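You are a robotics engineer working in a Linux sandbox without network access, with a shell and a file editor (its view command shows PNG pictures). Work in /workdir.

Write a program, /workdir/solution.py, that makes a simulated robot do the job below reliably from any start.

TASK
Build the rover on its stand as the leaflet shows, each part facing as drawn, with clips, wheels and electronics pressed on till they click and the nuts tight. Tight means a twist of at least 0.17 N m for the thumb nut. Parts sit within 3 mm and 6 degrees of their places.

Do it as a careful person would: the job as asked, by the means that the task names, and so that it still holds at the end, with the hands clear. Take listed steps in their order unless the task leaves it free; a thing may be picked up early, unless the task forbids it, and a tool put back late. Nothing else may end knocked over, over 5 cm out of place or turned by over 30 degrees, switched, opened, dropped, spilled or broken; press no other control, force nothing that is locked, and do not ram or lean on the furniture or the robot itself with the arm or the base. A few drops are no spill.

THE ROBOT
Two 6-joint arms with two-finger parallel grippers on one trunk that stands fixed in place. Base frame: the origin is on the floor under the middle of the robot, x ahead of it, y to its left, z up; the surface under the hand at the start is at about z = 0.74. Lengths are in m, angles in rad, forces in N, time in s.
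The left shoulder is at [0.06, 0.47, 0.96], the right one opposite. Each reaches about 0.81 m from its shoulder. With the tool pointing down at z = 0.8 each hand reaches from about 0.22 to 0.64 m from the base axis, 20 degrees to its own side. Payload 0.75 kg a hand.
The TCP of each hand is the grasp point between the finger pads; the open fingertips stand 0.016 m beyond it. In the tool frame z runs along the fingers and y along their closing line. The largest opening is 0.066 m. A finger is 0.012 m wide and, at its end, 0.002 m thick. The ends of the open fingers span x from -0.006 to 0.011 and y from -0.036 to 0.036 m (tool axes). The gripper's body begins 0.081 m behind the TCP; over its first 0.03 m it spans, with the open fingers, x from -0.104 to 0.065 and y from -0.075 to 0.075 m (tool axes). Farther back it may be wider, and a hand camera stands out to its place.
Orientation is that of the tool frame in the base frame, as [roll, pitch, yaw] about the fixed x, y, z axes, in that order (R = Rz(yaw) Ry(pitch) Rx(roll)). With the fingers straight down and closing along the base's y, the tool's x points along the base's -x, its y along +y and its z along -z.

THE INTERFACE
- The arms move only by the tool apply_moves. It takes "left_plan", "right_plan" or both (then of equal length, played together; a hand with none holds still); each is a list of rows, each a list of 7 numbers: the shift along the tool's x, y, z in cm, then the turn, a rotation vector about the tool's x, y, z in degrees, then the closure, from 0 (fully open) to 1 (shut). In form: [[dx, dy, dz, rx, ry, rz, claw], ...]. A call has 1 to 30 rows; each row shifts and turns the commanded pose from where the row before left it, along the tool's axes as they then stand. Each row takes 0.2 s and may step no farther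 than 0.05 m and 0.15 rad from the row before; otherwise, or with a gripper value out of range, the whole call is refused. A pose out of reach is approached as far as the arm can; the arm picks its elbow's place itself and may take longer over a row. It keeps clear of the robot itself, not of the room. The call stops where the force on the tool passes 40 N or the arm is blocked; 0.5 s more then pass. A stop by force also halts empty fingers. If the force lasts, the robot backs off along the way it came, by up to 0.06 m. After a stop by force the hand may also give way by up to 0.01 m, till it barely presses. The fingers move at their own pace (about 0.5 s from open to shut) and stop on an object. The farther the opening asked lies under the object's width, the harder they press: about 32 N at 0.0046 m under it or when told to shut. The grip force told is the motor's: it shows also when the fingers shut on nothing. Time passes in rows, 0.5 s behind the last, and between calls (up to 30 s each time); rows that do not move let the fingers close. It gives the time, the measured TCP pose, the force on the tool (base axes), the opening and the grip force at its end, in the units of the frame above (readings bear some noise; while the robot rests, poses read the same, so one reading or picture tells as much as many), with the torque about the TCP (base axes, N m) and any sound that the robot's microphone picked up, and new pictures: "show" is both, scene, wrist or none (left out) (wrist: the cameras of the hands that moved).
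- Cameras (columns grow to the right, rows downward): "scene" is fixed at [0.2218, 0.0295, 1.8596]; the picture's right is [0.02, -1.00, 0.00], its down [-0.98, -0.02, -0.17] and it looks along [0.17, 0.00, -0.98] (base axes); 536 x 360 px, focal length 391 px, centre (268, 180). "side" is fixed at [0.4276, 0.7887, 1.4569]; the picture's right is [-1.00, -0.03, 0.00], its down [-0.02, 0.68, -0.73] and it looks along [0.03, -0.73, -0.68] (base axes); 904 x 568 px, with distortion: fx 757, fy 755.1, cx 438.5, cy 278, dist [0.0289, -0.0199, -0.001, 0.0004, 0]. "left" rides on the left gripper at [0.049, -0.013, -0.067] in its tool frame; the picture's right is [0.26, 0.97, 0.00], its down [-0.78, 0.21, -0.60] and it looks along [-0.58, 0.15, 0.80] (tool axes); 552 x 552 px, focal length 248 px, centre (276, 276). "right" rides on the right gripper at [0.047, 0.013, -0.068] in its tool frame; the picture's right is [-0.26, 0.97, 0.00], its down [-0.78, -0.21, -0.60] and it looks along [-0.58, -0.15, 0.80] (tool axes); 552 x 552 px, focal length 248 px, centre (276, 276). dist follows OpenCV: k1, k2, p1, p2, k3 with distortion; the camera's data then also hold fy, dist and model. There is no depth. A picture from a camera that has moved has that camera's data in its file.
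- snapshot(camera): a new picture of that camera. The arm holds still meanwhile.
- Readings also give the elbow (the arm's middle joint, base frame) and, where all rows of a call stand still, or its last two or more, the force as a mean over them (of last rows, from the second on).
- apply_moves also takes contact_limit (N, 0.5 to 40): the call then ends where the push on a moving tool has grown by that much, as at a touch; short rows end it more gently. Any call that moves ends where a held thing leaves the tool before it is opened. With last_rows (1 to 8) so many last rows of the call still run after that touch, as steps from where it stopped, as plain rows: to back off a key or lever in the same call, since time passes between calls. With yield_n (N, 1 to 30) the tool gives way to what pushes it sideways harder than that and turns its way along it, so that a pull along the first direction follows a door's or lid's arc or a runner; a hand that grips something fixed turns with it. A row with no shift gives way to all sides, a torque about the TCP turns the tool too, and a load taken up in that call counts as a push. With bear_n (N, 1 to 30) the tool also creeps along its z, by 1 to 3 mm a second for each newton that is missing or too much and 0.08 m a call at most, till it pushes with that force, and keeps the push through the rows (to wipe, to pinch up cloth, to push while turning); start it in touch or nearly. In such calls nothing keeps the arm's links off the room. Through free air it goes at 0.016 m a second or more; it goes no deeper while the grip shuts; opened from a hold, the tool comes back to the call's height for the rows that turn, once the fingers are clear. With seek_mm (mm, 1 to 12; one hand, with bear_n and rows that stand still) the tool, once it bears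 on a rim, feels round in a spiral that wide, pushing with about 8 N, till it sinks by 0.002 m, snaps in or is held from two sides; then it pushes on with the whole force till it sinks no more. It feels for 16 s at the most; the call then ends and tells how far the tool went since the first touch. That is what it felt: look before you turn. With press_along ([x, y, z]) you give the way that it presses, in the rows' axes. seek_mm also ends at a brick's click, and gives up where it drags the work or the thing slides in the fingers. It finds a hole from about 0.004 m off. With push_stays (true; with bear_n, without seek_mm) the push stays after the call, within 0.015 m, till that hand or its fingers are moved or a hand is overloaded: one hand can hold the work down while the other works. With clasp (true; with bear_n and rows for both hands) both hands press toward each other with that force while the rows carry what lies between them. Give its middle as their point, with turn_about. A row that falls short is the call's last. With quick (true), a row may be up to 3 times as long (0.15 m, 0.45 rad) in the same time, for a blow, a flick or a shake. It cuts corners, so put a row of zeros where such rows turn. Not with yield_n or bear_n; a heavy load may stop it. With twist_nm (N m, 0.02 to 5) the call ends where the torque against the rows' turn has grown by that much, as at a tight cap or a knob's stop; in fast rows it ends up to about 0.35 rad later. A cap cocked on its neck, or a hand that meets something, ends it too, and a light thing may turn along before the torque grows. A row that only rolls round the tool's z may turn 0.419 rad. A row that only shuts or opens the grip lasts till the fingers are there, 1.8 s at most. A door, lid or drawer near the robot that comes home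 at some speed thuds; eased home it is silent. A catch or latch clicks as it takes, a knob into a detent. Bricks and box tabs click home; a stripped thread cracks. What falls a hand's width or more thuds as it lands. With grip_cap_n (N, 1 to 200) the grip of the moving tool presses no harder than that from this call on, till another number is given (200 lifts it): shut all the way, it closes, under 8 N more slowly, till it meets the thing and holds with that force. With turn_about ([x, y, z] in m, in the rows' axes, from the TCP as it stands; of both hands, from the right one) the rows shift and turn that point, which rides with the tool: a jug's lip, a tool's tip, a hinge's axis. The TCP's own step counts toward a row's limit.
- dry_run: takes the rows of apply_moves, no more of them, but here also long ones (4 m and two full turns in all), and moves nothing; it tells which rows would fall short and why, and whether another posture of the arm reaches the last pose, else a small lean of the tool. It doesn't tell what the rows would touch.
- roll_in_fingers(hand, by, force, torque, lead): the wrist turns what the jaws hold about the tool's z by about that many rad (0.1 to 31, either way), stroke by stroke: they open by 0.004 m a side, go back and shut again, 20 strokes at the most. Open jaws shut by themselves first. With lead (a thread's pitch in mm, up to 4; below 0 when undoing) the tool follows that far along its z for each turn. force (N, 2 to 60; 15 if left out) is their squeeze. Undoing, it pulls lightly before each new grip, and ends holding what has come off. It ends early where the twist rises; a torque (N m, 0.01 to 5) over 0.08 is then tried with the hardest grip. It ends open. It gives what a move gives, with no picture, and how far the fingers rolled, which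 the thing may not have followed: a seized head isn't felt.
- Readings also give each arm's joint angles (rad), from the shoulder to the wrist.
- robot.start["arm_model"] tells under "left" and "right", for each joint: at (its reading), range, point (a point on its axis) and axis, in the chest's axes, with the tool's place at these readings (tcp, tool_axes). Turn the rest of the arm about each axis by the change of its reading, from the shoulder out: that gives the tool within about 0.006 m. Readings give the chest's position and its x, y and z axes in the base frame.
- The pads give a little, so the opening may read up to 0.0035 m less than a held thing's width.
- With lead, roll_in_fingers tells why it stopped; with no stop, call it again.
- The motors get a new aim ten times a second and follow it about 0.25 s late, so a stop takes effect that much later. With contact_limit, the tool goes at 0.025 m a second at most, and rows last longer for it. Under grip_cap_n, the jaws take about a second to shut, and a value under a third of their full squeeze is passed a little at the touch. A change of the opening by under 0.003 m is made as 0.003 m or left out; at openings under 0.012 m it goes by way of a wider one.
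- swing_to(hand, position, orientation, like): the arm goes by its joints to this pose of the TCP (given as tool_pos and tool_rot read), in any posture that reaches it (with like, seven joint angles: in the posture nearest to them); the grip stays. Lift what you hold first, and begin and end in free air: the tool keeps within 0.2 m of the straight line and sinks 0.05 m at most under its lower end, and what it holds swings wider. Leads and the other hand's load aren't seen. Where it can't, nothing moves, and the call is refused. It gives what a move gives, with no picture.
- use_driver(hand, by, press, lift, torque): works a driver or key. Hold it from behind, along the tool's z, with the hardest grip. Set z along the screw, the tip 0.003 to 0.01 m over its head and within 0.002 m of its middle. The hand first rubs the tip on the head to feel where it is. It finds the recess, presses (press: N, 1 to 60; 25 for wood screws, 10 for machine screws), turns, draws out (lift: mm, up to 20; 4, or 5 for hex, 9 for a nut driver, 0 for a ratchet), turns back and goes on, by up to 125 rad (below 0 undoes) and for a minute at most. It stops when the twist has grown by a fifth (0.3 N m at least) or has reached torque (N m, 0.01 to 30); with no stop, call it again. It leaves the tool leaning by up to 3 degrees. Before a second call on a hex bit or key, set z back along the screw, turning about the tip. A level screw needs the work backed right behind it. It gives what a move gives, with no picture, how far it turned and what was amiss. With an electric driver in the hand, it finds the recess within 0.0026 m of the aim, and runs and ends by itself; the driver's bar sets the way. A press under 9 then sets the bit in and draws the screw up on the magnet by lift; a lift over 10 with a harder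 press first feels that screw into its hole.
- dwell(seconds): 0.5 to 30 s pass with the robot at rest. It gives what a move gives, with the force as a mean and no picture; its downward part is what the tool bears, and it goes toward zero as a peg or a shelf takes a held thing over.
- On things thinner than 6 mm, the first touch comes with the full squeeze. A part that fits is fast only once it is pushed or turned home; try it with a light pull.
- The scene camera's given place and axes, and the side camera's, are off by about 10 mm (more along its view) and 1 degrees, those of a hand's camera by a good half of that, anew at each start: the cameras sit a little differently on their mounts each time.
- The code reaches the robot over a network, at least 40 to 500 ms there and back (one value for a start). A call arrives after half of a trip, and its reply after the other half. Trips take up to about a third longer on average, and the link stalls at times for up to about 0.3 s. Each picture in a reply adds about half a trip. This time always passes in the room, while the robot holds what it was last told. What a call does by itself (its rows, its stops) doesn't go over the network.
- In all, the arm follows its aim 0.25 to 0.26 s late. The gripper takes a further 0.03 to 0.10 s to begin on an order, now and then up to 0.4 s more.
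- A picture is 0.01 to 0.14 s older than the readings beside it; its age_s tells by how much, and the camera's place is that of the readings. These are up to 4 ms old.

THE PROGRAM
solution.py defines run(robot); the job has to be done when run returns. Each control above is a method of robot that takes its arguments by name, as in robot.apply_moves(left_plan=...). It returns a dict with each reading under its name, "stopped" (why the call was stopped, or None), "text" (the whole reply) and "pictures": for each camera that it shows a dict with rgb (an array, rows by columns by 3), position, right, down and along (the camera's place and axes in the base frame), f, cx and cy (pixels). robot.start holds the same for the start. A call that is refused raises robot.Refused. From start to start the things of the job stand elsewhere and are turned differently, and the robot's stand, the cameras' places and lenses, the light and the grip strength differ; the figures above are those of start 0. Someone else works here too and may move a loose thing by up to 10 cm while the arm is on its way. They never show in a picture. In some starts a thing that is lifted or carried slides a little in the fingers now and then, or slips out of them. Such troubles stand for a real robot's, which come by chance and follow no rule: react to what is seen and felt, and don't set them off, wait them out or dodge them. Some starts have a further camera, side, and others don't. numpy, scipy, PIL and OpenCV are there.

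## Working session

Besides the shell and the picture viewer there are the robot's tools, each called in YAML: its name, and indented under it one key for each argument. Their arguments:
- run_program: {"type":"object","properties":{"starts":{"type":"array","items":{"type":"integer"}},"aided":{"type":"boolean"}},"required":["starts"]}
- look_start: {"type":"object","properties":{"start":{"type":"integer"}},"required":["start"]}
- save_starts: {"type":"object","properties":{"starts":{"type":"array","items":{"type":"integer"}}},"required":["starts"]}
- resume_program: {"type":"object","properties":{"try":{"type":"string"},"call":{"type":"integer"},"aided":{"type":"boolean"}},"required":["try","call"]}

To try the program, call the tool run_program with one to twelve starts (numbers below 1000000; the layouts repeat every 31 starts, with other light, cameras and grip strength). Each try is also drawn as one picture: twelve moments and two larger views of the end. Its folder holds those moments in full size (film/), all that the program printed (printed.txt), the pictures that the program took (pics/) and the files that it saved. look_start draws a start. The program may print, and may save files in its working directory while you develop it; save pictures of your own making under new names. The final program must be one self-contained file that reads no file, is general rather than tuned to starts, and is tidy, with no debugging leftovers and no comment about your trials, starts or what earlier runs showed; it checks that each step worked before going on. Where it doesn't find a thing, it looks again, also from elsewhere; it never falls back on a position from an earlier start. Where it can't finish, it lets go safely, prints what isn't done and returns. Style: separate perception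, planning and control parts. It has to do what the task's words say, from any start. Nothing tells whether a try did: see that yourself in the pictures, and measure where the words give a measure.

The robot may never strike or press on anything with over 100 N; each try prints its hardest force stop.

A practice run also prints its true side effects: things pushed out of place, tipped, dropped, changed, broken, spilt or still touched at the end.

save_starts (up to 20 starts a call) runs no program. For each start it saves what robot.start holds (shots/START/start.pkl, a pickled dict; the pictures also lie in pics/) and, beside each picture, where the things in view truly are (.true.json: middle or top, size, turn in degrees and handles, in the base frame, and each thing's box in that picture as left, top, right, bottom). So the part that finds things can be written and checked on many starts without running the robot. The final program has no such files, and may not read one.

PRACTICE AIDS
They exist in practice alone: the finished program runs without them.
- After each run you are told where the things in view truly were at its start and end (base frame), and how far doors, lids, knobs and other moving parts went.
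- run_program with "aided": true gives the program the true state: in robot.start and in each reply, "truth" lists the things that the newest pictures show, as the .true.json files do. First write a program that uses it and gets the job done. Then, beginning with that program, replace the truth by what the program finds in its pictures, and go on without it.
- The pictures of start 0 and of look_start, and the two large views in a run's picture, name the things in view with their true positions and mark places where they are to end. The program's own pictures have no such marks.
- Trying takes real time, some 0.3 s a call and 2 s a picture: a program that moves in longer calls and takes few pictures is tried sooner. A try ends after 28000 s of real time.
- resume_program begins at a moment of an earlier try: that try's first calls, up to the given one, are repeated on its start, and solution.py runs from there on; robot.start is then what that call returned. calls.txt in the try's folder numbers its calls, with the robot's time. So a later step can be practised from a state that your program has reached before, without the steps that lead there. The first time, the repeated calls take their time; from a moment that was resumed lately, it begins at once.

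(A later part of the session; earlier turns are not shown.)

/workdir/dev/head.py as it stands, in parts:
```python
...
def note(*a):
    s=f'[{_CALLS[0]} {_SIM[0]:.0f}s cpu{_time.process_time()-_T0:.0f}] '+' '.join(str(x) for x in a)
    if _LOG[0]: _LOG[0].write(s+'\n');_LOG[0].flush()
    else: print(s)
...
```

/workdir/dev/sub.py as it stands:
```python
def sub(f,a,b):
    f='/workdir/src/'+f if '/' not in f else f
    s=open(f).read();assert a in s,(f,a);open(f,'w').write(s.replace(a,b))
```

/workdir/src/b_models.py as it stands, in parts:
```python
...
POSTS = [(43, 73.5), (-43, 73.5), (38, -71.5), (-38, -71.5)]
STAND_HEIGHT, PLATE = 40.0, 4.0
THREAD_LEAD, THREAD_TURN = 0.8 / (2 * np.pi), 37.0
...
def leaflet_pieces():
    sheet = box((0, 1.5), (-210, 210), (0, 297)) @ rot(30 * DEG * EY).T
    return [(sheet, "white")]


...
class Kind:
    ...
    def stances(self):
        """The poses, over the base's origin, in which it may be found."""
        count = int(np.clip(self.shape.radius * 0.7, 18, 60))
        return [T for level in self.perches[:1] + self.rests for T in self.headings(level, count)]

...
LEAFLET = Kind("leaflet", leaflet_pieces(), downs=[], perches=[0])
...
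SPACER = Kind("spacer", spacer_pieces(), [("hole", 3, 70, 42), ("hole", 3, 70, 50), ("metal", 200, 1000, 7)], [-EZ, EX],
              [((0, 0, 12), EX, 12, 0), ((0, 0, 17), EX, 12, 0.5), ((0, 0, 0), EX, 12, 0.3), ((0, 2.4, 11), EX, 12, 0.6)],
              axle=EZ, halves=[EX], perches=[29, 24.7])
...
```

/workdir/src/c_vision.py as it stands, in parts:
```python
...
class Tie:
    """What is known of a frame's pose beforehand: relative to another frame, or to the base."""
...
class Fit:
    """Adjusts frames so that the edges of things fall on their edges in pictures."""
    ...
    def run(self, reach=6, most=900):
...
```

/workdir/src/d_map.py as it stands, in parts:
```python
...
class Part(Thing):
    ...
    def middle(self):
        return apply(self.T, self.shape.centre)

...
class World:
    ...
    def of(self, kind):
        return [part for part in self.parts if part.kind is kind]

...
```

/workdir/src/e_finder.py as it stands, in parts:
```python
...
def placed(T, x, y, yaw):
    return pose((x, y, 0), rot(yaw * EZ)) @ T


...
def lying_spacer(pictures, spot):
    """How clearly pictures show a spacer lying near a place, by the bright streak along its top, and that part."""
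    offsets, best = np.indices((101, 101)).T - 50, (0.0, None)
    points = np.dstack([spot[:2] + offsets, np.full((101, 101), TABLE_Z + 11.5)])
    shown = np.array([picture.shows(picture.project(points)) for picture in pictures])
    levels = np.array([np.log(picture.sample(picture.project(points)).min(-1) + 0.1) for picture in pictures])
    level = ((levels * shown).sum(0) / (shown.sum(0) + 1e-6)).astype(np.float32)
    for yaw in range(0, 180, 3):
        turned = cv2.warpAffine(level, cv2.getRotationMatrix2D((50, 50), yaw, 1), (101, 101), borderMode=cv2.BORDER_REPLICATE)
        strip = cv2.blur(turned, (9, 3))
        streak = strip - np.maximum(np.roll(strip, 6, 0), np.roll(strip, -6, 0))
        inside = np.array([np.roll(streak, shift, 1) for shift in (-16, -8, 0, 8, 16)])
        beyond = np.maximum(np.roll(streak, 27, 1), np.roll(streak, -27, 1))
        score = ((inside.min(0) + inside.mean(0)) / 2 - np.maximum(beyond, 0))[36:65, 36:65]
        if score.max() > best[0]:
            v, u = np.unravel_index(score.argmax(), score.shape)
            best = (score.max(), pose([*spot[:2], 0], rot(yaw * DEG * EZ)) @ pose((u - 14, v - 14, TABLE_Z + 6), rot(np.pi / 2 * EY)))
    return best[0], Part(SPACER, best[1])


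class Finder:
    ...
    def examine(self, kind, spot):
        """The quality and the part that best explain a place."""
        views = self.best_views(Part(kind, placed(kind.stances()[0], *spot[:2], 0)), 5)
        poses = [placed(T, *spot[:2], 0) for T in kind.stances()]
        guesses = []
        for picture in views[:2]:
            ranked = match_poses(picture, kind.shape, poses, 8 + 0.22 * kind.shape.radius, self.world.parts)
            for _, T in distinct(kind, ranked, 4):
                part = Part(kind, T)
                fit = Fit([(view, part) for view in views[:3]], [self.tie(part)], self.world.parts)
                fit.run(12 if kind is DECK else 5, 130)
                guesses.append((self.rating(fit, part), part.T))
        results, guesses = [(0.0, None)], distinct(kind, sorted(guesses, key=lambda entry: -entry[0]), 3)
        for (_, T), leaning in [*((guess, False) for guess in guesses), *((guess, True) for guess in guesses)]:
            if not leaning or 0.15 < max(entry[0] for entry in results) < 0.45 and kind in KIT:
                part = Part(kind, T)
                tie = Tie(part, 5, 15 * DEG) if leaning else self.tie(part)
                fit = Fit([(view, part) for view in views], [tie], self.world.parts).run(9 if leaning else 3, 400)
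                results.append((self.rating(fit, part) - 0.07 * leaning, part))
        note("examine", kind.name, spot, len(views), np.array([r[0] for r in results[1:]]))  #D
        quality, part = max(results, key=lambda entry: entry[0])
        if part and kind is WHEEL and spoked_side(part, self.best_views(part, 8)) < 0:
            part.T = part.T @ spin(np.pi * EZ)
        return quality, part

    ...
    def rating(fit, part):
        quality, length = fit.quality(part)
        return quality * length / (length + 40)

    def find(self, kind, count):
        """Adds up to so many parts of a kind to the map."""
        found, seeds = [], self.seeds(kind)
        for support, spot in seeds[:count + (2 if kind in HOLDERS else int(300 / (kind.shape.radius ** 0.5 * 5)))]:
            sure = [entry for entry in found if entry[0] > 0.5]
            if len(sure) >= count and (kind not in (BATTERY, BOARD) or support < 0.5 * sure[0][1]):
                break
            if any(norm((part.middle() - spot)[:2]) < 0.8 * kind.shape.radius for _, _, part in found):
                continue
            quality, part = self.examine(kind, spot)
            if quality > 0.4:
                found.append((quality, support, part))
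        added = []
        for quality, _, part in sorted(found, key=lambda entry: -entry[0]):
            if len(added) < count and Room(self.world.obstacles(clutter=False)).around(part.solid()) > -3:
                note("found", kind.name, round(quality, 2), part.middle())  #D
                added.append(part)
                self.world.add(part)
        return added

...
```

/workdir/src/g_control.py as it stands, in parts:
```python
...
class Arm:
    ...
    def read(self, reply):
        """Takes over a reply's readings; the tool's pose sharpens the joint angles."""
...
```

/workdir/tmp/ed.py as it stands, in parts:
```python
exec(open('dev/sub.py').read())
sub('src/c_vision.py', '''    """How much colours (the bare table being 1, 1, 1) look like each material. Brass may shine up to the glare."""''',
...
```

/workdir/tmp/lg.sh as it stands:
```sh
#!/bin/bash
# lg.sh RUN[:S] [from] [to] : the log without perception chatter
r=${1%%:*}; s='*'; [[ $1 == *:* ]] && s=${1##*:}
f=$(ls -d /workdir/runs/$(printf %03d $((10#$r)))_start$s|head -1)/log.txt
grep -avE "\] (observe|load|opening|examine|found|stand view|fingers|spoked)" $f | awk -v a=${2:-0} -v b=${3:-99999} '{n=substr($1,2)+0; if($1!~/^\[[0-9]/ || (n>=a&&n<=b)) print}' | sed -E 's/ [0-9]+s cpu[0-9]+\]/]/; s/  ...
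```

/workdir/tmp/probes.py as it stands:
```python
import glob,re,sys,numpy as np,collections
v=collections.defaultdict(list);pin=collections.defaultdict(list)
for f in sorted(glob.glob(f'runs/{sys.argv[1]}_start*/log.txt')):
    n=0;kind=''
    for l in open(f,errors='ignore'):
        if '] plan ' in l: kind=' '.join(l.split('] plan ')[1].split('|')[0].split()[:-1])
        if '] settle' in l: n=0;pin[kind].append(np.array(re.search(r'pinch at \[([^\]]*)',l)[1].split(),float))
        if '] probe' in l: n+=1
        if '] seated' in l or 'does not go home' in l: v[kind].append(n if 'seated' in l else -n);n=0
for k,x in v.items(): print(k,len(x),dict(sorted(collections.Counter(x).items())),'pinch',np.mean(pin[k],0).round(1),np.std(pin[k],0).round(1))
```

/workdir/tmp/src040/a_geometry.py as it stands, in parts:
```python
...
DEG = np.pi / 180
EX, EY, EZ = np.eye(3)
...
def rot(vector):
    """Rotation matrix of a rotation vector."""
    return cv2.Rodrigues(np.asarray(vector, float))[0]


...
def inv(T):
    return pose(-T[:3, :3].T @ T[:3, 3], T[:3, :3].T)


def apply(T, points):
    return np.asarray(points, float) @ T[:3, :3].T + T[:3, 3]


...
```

```bash
cd /workdir && python3 - <<'EOF'
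exec(open('dev/sub.py').read())
sub('src/e_finder.py','''np.indices((101, 101)).T - 50, (0.0, None)''','''np.indices((101, 101)).T - 50, (-np.inf, None)''')
sub('src/e_finder.py','''        poses = [placed(T, *spot[:2], 0) for T in kind.stances()]
''','''        poses = [placed(T, *spot[:2], 0) for T in kind.stances() if kind is not SPACER or abs(T[2, 2]) > 0.5]
''')
sub('src/e_finder.py','''        note("examine", kind.name''','''        if kind is SPACER and views:
            streak, part = lying_spacer(views, spot)
            fit = Fit([(view, part) for view in views], [Tie(part, (1, 1, 0.3), (0.01, 0.01, 0.02))], self.world.parts).run(3, 400)
            results.append((self.rating(fit, part) + streak - 0.15, part))
        note("examine", kind.name''')
sub('src/e_finder.py','''            if quality > 0.4:
                found.append''','''            if quality > 0.4 and not self.behind_leaflet(part):
                found.append''')
sub('src/e_finder.py','''    def find(self, kind, count):''','''    def behind_leaflet(self, part):
        """Whether what seems to be a part can only be a drawing."""
        x, y, z = apply(inv(self.world.of(LEAFLET)[0].T), part.middle())
        return abs(y) < 210 and x > z * np.tan(LEAFLET_LEAN) - 4

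    def find(self, kind, count):''')
sub('src/b_models.py','''@ rot(30 * DEG * EY).T''','''@ rot(LEAFLET_LEAN * EY).T''')
sub('src/b_models.py','''STAND_HEIGHT, PLATE = 40.0, 4.0''','''STAND_HEIGHT, PLATE, LEAFLET_LEAN = 40.0, 4.0, 30 * DEG''')
EOF
tmp/lg.sh 042:72 140 190 | cut -c1-200; tmp/lg.sh 042:92 205 270 | cut -c1-200
```

```text
[140] pinpoint motor 0.73 2.2
[144] reached [-0.3 -1.22 0.13]
[145] settle 0.55 [ 0.23 0.6 0.62 0.28 1.45 -0.1 ] pinch at [ 2.47 -0.36 12.23]
[151] before [ 0.68 0.43 -9.37] [ 0.23 -0.01 -0.17]
[152] probe [0. 0. 0.] 0.0 [-0.87 -2.51 -4.61] [4.32 4.89] [0.58 1.94 5.98]
[153] advance [-1.02 -4.86 -2.4 ] [2.29 2.5 ] [-12.83 -16.11 6.58]
[153] seated [-1.02 -4.86 -2.4 ]
[156] misfit motor 1 0.32 [ 0.61 3.07 4.09 -3.55 1.8 3.61]
[158] misfit motor 3 0.31 [ 0.54 1.74 3.15 -5.32 1.9 2.79]
[165] TROUBLE the motor is not in its seat
[165] plan motor inf
[171] pinpoint motor 0.84 1.2
[175] reached [0.36 0.81 0.8 ]
[176] settle 0.18 [ 0.08 0.69 0.2 -0.05 0.61 -5.75] pinch at [ 2.46 0.29 11.7 ]
[177] LOAD UNSEEN
[188] TROUBLE no motor could be brought to its seat
[188] plan motor inf
[205] before [ -0.99 1.27 -11.59] [ 0.11 0.28 -0.13]
[206] probe [0. 0. 0.] 0.0 [-2.3 2.66 -5.79] [5.23 6.33] [ 5.91 -6.11 8.74]
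[211] before [ -0.22 -0.4 -11.15] [-0.06 0.12 1.44]
[212] probe [0. 0. 0.] 1.3 [-1.8 1.52 -6.78] [6.52 7.02] [-3.61 2.84 7.52]
[217] before [ 0.24 -0.22 -8.96] [-0.22 -0.2 -1.1 ]
[218] probe [0. 0. 0.] -1.3 [-1.72 2.15 -4.72] [4.22 5.21] [ 5.3 -4.8 8.85]
[223] before [-0.59 -0.66 -8.41] [-0.07 -0.27 0.09]
[224] SLIP [ 0.65 0.51 -0.05 -2.07 -1.71 -1.34] 0.52 0.59 3.1601606155353483
[224] probe [0.85 0.28 0. ] 0.0 [-0.95 -0.52 -3.12] [2.17 4.07] [ 8.84 -8.04 9.55]
[225] advance [-0.8 -0.38 -2.82] [2.54 3.1 ] [-2.83 1.77 11.85]
[226] SLIP [-0.85 -0.01 -0.53 -1.31 -4.09 0.34] 0.53 0.59 2.6683797833675165
[230] before [ 0.55 -0.81 -9.83] [0.06 0.16 0.6 ]
[231] probe [ 0.18 0.88 -0. ] 0.7 [ 0.08 -0.23 -4.88] [4.98 4.78] [-8.52 6.47 5.77]
[236] before [ 1.18 -0.34 -8.06] [ 0.1 0. -0.85]
[237] probe [-0.67 0.6 -0. ] -0.7 [ 0.25 0.25 -5.4 ] [5.7 5.11] [-12.22 9.68 5.21]
[242] before [ 0.13 0.33 -9.71] [ 0.05 0.24 -0.11]
[243] probe [-0.85 -0.28 -0. ] 0.0 [ 0.19 0.99 -5.36] [5.54 5.18] [-10.49 9.18 5.18]
[248] before [ 0.55 1.15 -8.53] [-0.13 -0.01 0.74]
[249] probe [-0.18 -0.88 0. ] 0.7 [-2.65 2.16 -6.01] [5.39 6.62] [ 4.55 -4.42 8.12]
[254] before [ 0.37 0.2 -7.37] [-0.33 -0.11 -0.67]
[255] probe [ 0.67 -0.6 0. ] -0.7 [-0.29 1.88 -1.5 ] [1.47 1.53] [ 11.25 -10.4 7.06]
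[256] advance [-0.21 3.62 -1.58] [1.57 1.58] [-5.06 4.52 5.72]
[256] seated [-0.21 3.62 -1.58]
[259] misfit motor 1 0.4 [ 0.81 -0.27 0.77 -0.66 1.71 -1.21]
[261] misfit motor 3 0.3 [ 0.32 1.01 0.51 -0.62 1.4 1.83]
[265] TROUBLE the motor is not in its seat
```

```bash
cd /workdir && rm -f tmp/a.png; ls runs/042_start72/looks | sort -n | awk -F. '$1>140 && $1<166' | tr '\n' ' '; ls runs/042_start92/looks | sort -n | awk -F. '$1>195 && $1<266' | tr '\n' ' '; python3 tmp/lk.py 042:72 147,149,152,153,156,157,158,162 "(110,50,470,410,1.3,4)"; cp tmp/a.png tmp/b.png; python3 tmp/lk.py 042:92 201,206,255,256,259,260,261,265 "(110,50,470,410,1.3,4)"; python3 -c "
import cv2,numpy as np
cv2.imwrite('/workdir/tmp/a.png',np.vstack([cv2.imread('/workdir/tmp/b.png'),cv2.imread('/workdir/tmp/a.png')]))"
```

```text
141.pkl 146.pkl 147.pkl 149.pkl 152.pkl 153.pkl 156.pkl 157.pkl 158.pkl 197.pkl 200.pkl 201.pkl 203.pkl 206.pkl 207.pkl 209.pkl 212.pkl 213.pkl 215.pkl 218.pkl 219.pkl 221.pkl 224.pkl 225.pkl 226.pkl 228.pkl 231.pkl 232.pkl 234.pkl 237.pkl 238.pkl 240.pkl 243.pkl 244.pkl 246.pkl 249.pkl 250.pkl 252.pkl 255.pkl 256.pkl 259.pkl 260.pkl 261.pkl 
```

View /workdir/tmp/a.png

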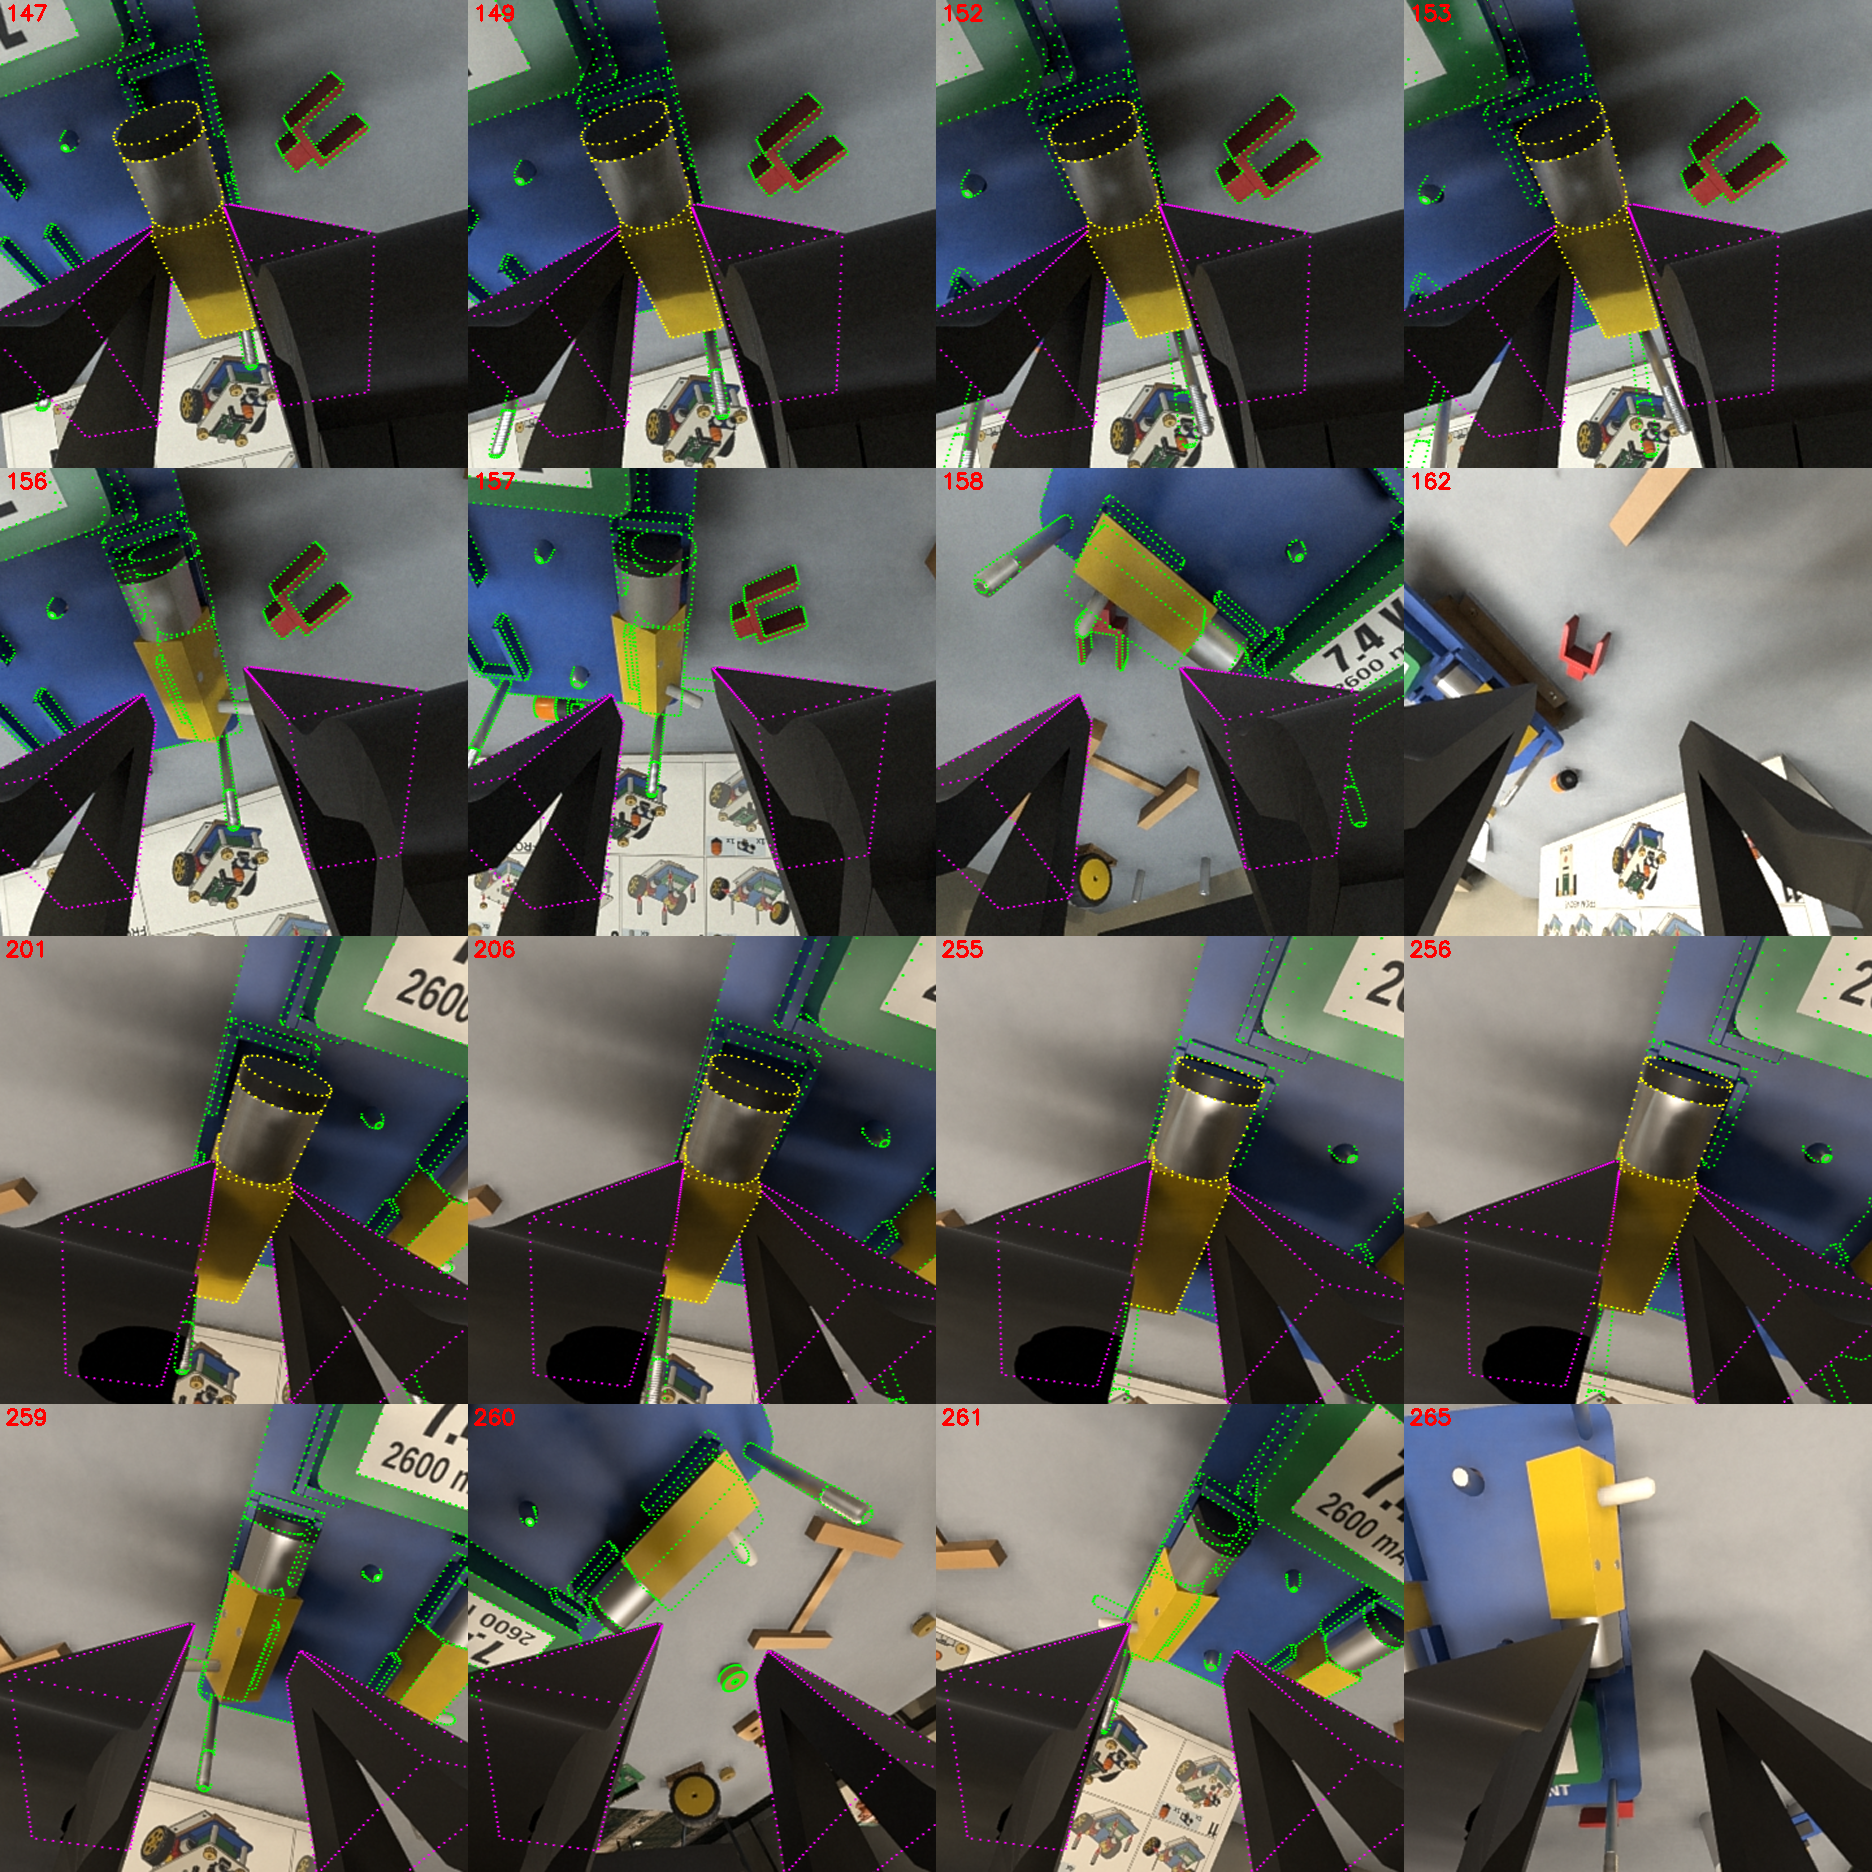

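```bash
cd /workdir && grep -a "found\|plan motor\|TROUBLE" runs/042_start72/log.txt | awk '{n=substr($1,2)+0; if(n>100 && n<260 || /found motor/ && n<100) print}' | cut -c1-200; grep -a "observe" runs/042_start72/log.txt | awk '{n=substr($1,2)+0; if(n>=147 && n<=156) print}' | cut -c1-220;  grep -a "observe" runs/042_start92/log.txt | awk '{n=substr($1,2)+0; if(n>=201 && n<=259) print}' | sed -E 's/ [0-9]+s cpu[0-9]+//; s/local.*//' | cut -c1-170; python3 tmp/probes.py 040 | tail -14;  python3 tmp/probes.py 042 | tail -14
```

```text
[42 155s cpu35] found motor 0.72 [ 302.29 -166.77  750.76]
[42 155s cpu35] found motor 0.68 [269.04  40.08 749.79]
[137 441s cpu78] plan motor 3.8 | r w19 [266.  33. 750.] tilt 10  | r w19 [454. -11. 794.] tilt 10 
[165 531s cpu84] TROUBLE the motor is not in its seat
[165 531s cpu85] plan motor inf
[188 610s cpu91] found motor 0.8 [264.38  36.51 749.74]
[188 610s cpu93] TROUBLE no motor could be brought to its seat
[188 610s cpu94] plan motor inf
[211 687s cpu101] found motor 0.77 [263.56  37.73 749.91]
[211 687s cpu102] TROUBLE no motor could be brought to its seat
[211 687s cpu104] plan motor inf
[234 763s cpu111] found motor 0.73 [265.33  38.15 750.29]
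[234 763s cpu112] TROUBLE no motor could be brought to its seat
[234 763s cpu113] plan motor inf
[257 839s cpu120] found motor 0.79 [263.87  35.77 749.94]
[257 839s cpu121] TROUBLE no motor could be brought to its seat
[257 839s cpu122] plan motor inf
[147 472s cpu79] observe stand:0.46(-0.1,-0.3,-0.3) clip:0.87(-0.3,-0.1,0.3) *chass:0.60(-0.4,-0.2,0.1) batte:0.91(0.1,-0.5,-0.9) low [] local [-0.14 -0.23  0.32  0.76  0.94 -0.27]
[149 476s cpu79] observe stand:0.46(0.1,-0.0,-0.6) clip:0.86(-0.2,0.0,0.4) *chass:0.56(-0.3,-0.1,-0.1) batte:0.92(0.1,-0.2,-0.7) low [] local [ 0.08 -0.1   0.37  0.21  0.42  0.6 ]
[152 481s cpu79] observe stand:0.46(-0.1,-0.4,-0.7) clip:0.85(-0.4,-0.1,0.2) batte:0.62(-0.4,0.8,-2.8) *chass:0.28(-0.3,-0.1,-0.1) low [('chass', 0.28)] local [ 0.25  0.06  0.56 -0.09  0.42  1.59]
[153 483s cpu79] observe clip:0.85(-0.6,-0.0,0.2) batte:0.44(-1.7,-0.5,-2.1) *chass:0.28(-0.3,-0.1,-0.1) low [('stand', 0.38), ('chass', 0.28)] local [ 0.46  0.07  0.66 -0.39  0.55  2.19]
[156 489s cpu79] observe stand:0.49(-0.4,-0.4,-0.7) clip:0.86(-0.2,-0.4,0.2) *chass:0.49(-0.3,-1.0,-0.2) batte:0.70(-0.1,-1.8,-0.5) low [('motor', 0.2)] local [ 0.25 -0.09  0.82 -1.38  1.58  0.72]
[201] observe stand:0.43(-0.0,0.1,0.3) *chass:0.50(-0.0,-0.1,-0.3) batte:0.92(0.1,-0.2,-0.2) motor:0.63(-0.2,-0.9,0.7) low [] 
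[203] observe stand:0.40(-0.1,0.0,0.6) *chass:0.50(0.0,-0.2,-0.0) batte:0.92(0.1,-0.1,0.2) motor:0.64(-0.3,-1.3,1.3) low [] 
[206] observe stand:0.52(-0.4,-0.2,-0.2) *chass:0.43(-0.0,-0.1,-0.5) batte:0.88(-0.1,0.1,-0.3) motor:0.55(-0.5,-1.6,0.3) low [] 
[207] observe stand:0.43(0.2,-0.0,0.4) *chass:0.45(0.0,-0.0,-0.3) batte:0.90(0.0,-0.0,0.2) motor:0.62(-0.2,-1.2,1.0) low [] 
[209] observe stand:0.45(-0.7,-0.0,-0.2) *chass:0.51(0.1,-0.3,-0.1) batte:0.92(0.1,-0.1,0.1) motor:0.63(-0.4,-1.7,1.4) low [] 
[212] observe stand:0.43(-0.7,-0.0,-0.3) *chass:0.47(-0.2,-0.3,-0.1) batte:0.91(-0.1,-0.3,-0.0) motor:0.58(-0.6,-1.8,1.3) low [] 
[213] observe stand:0.48(-0.8,0.0,-0.1) *chass:0.51(-0.1,-0.3,-0.3) batte:0.92(0.1,-0.5,-0.3) motor:0.64(-0.1,-1.0,0.6) low [] 
[215] observe stand:0.50(0.2,-0.2,0.3) *chass:0.48(-0.1,-0.3,-0.2) batte:0.92(-0.1,-0.2,0.1) motor:0.63(-0.4,-1.4,1.1) low [] 
[218] observe stand:0.52(-0.2,-0.2,-0.4) *chass:0.48(-0.1,-0.1,-0.9) batte:0.86(-0.1,0.4,-0.6) motor:0.54(-0.5,-1.3,-1.0) low [] 
[219] observe stand:0.52(0.0,0.0,0.5) *chass:0.47(-0.1,-0.0,-0.2) batte:0.92(0.0,0.0,0.1) motor:0.64(-0.1,-1.1,1.0) low [] 
[221] observe stand:0.52(-0.3,0.4,0.1) *chass:0.52(-0.1,-0.2,-0.2) batte:0.93(-0.1,0.1,0.1) motor:0.63(-0.3,-1.5,1.3) low [] 
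[224] observe stand:0.49(-1.2,0.0,0.1) *chass:0.46(-0.3,-0.1,-0.2) batte:0.90(-0.2,0.1,-0.0) motor:0.57(-0.6,-2.0,1.2) low [] 
[225] observe stand:0.46(-0.1,0.0,0.3) *chass:0.50(-0.3,0.1,0.2) batte:0.90(-0.3,0.4,0.2) motor:0.53(-0.4,-1.3,1.3) low [] 
[226] observe stand:0.52(0.6,0.1,-0.2) *chass:0.53(0.0,-0.0,-0.0) batte:0.93(0.1,0.2,-0.1) motor:0.66(0.2,-0.8,0.7) low [] 
[228] observe stand:0.52(-0.3,0.2,0.2) *chass:0.54(-0.3,-0.1,0.0) batte:0.94(-0.2,0.3,0.2) motor:0.59(-0.1,-1.0,1.1) low [] 
[231] observe stand:0.48(-0.3,0.5,-0.4) *chass:0.53(-0.2,-0.1,-0.4) batte:0.93(-0.1,0.2,-0.4) motor:0.52(-0.0,-1.0,0.1) low [] 
[232] observe stand:0.52(-0.1,0.4,-0.3) *chass:0.56(-0.3,0.2,-0.0) batte:0.94(-0.1,0.5,-0.1) motor:0.67(0.0,-0.7,0.9) low [] 
[234] observe stand:0.47(0.3,0.3,0.7) *chass:0.57(-0.2,0.0,0.1) batte:0.94(-0.0,0.5,0.1) motor:0.57(0.1,-1.0,1.2) low [] 
[237] observe stand:0.50(0.2,0.2,-0.1) *chass:0.53(-0.1,0.0,-0.6) batte:0.93(-0.0,0.5,-0.5) motor:0.53(0.3,-0.9,-0.5) low [] 
[238] observe stand:0.52(0.8,0.0,0.4) *chass:0.57(-0.1,-0.0,-0.2) batte:0.95(0.1,0.2,-0.2) motor:0.67(0.1,-1.0,0.8) low [] 
[240] observe stand:0.52(0.1,0.2,0.2) *chass:0.57(-0.2,-0.0,0.1) batte:0.93(0.0,0.1,0.2) motor:0.57(0.1,-0.9,1.2) low [] 
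[243] observe stand:0.45(0.5,0.2,0.1) *chass:0.54(-0.1,0.1,-0.6) batte:0.93(0.1,0.4,-0.5) motor:0.56(0.1,-0.9,-0.4) low [] 
[244] observe stand:0.57(0.5,-0.1,0.2) *chass:0.56(-0.1,-0.1,-0.2) batte:0.94(0.1,0.1,-0.3) motor:0.68(0.1,-1.0,0.8) low [] 
[246] observe stand:0.45(0.5,-0.2,0.2) *chass:0.56(-0.1,-0.2,0.0) batte:0.94(0.0,0.2,0.1) motor:0.56(0.1,-1.3,1.3) low [] 
[249] observe stand:0.49(0.1,-0.1,0.3) *chass:0.48(-0.1,-0.1,0.3) batte:0.92(-0.0,0.2,0.4) motor:0.56(-0.1,-1.6,1.7) low [] 
[250] observe stand:0.53(-0.1,-0.1,0.2) *chass:0.54(-0.1,-0.1,0.1) batte:0.94(0.2,0.0,0.0) motor:0.66(0.2,-1.0,1.0) low [] 
[252] observe stand:0.53(-0.2,0.5,0.3) *chass:0.57(-0.3,-0.1,0.0) batte:0.90(-0.2,0.4,0.3) motor:0.62(-0.1,-1.1,1.2) low [] 
[255] observe stand:0.51(-0.5,-0.0,0.1) batte:0.52(-0.5,-0.7,-2.9) *chass:0.38(0.3,-0.1,0.1) *chass:0.38(-0.3,-0.1,0.0) low [('chass', 0.38), ('motor', 0.03)] 
[256] observe stand:0.52(-0.1,-0.2,-0.2) batte:0.53(-0.5,-0.9,-2.8) *chass:0.38(0.3,-0.1,0.1) *chass:0.38(-0.3,-0.1,0.0) low [('chass', 0.38), ('motor', 0.02)] 
[259] observe stand:0.49(-0.2,0.1,0.3) thumb:0.87(-0.0,1.6,1.8) *chass:0.47(-0.1,0.1,-0.0) batte:0.95(-0.2,0.2,0.0) motor:0.61(-0.5,-0.8,1.2) low [('motor', 0.25)] 
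chassis 12 {1: 10, 2: 2} pinch [ 3.2 -0.  11.9] [1.1 0.1 0.9]
battery 12 {1: 9, 2: 2, 5: 1} pinch [ 3.1  0.  11.2] [0.8 0.1 0.7]
motor 24 {1: 12, 2: 8, 3: 1, 5: 1, 6: 2} pinch [ 2.8 -0.  11.8] [0.7 0.3 0.7]
clip 23 {1: 23} pinch [ 3.1  0.  11.6] [0.7 0.1 0.7]
wheel 22 {-17: 1, 1: 12, 2: 5, 3: 1, 4: 2, 11: 1} pinch [ 3.1  0.  10.8] [0.8 0.3 0.8]
spacer 38 {1: 27, 2: 5, 3: 1, 4: 1, 5: 2, 6: 1, 16: 1} pinch [ 3.1 -0.  11.5] [1.  0.2 1. ]
upper deck 9 {1: 4, 2: 3, 3: 1, 4: 1} pinch [ 3.3  0.  11.2] [0.9 0.1 0.9]
thumb nut 36 {1: 29, 2: 4, 3: 1, 5: 2} pinch [ 3.  -0.1 12.1] [0.9 0.2 0.8]
board 8 {1: 5, 2: 3} pinch [ 2.8 -0.  11.9] [0.7 0.1 0.9]
beacon 9 {-17: 1, 1: 6, 3: 1, 5: 1} pinch [ 3.3  0.1 10.7] [0.9 0.2 1. ]
sensor 7 {1: 4, 2: 2, 3: 1} pinch [ 3.2  0.  11.6] [0.9 0.1 0.8]
chassis 12 {1: 9, 2: 1, 3: 1, 4: 1} pinch [ 3.1 -0.  11.6] [0.7 0.1 0.7]
battery 12 {1: 5, 2: 6, 4: 1} pinch [ 2.7 -0.  11.3] [0.7 0.1 0.7]
motor 23 {1: 11, 2: 4, 3: 1, 4: 1, 5: 1, 6: 3, 8: 1, 10: 1} pinch [ 2.8 -0.  11.6] [0.8 0.3 0.8]
clip 20 {1: 18, 2: 2} pinch [ 2.9 -0.  11.5] [0.7 0.2 0.7]
wheel 27 {-18: 9, 1: 18} pinch [ 2.9 -0.1 11.7] [0.7 0.2 0.6]
spacer 34 {-21: 1, -19: 1, -18: 3, 1: 16, 2: 11, 4: 1, 9: 1} pinch [ 3.1  0.  11.5] [1.  0.3 1. ]
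upper deck 3 {1: 1, 2: 1, 3: 1} pinch [ 2.6  0.  11.7] [0.7 0.1 0.5]
thumb nut 12 {1: 8, 2: 3, 3: 1} pinch [ 3.1 -0.1 12. ] [1.1 0.1 0.9]
board 3 {1: 1, 5: 1, 8: 1} pinch [ 2.6 -0.  11.3] [0.9 0.  1. ]
beacon 3 {1: 3} pinch [ 3.2  0.1 10.4] [0.3 0.1 1.1]
sensor 3 {1: 2, 2: 1} pinch [ 2.7 -0.  11.4] [0.7 0.1 0.9]
```

```bash
cd /workdir && ls && wc -l src/*.py && cat build.sh
```

```text
build.sh
dev
pics
res.py
res.sh
runs
shots
solution.py
src
start0
stocks
tmp
   215 src/a_geometry.py
   268 src/b_models.py
   118 src/b_zrobot.py
   384 src/c_vision.py
   314 src/d_map.py
   241 src/e_finder.py
   150 src/f_planning.py
   286 src/f_transfer.py
   226 src/g_control.py
   146 src/h_job.py
   364 src/i_handling.py
   197 src/j_build.py
  2909 total
#!/bin/bash
# build.sh TAIL  -> dev build ; build.sh -> final build
cd /workdir
if [ -n "$1" ]; then cat src/*.py dev/head.py "$@" > solution.py; else cat src/*.py | grep -v '  #D$' > solution.py; fi
python3 -c "import ast;ast.parse(open('solution.py').read())"
```

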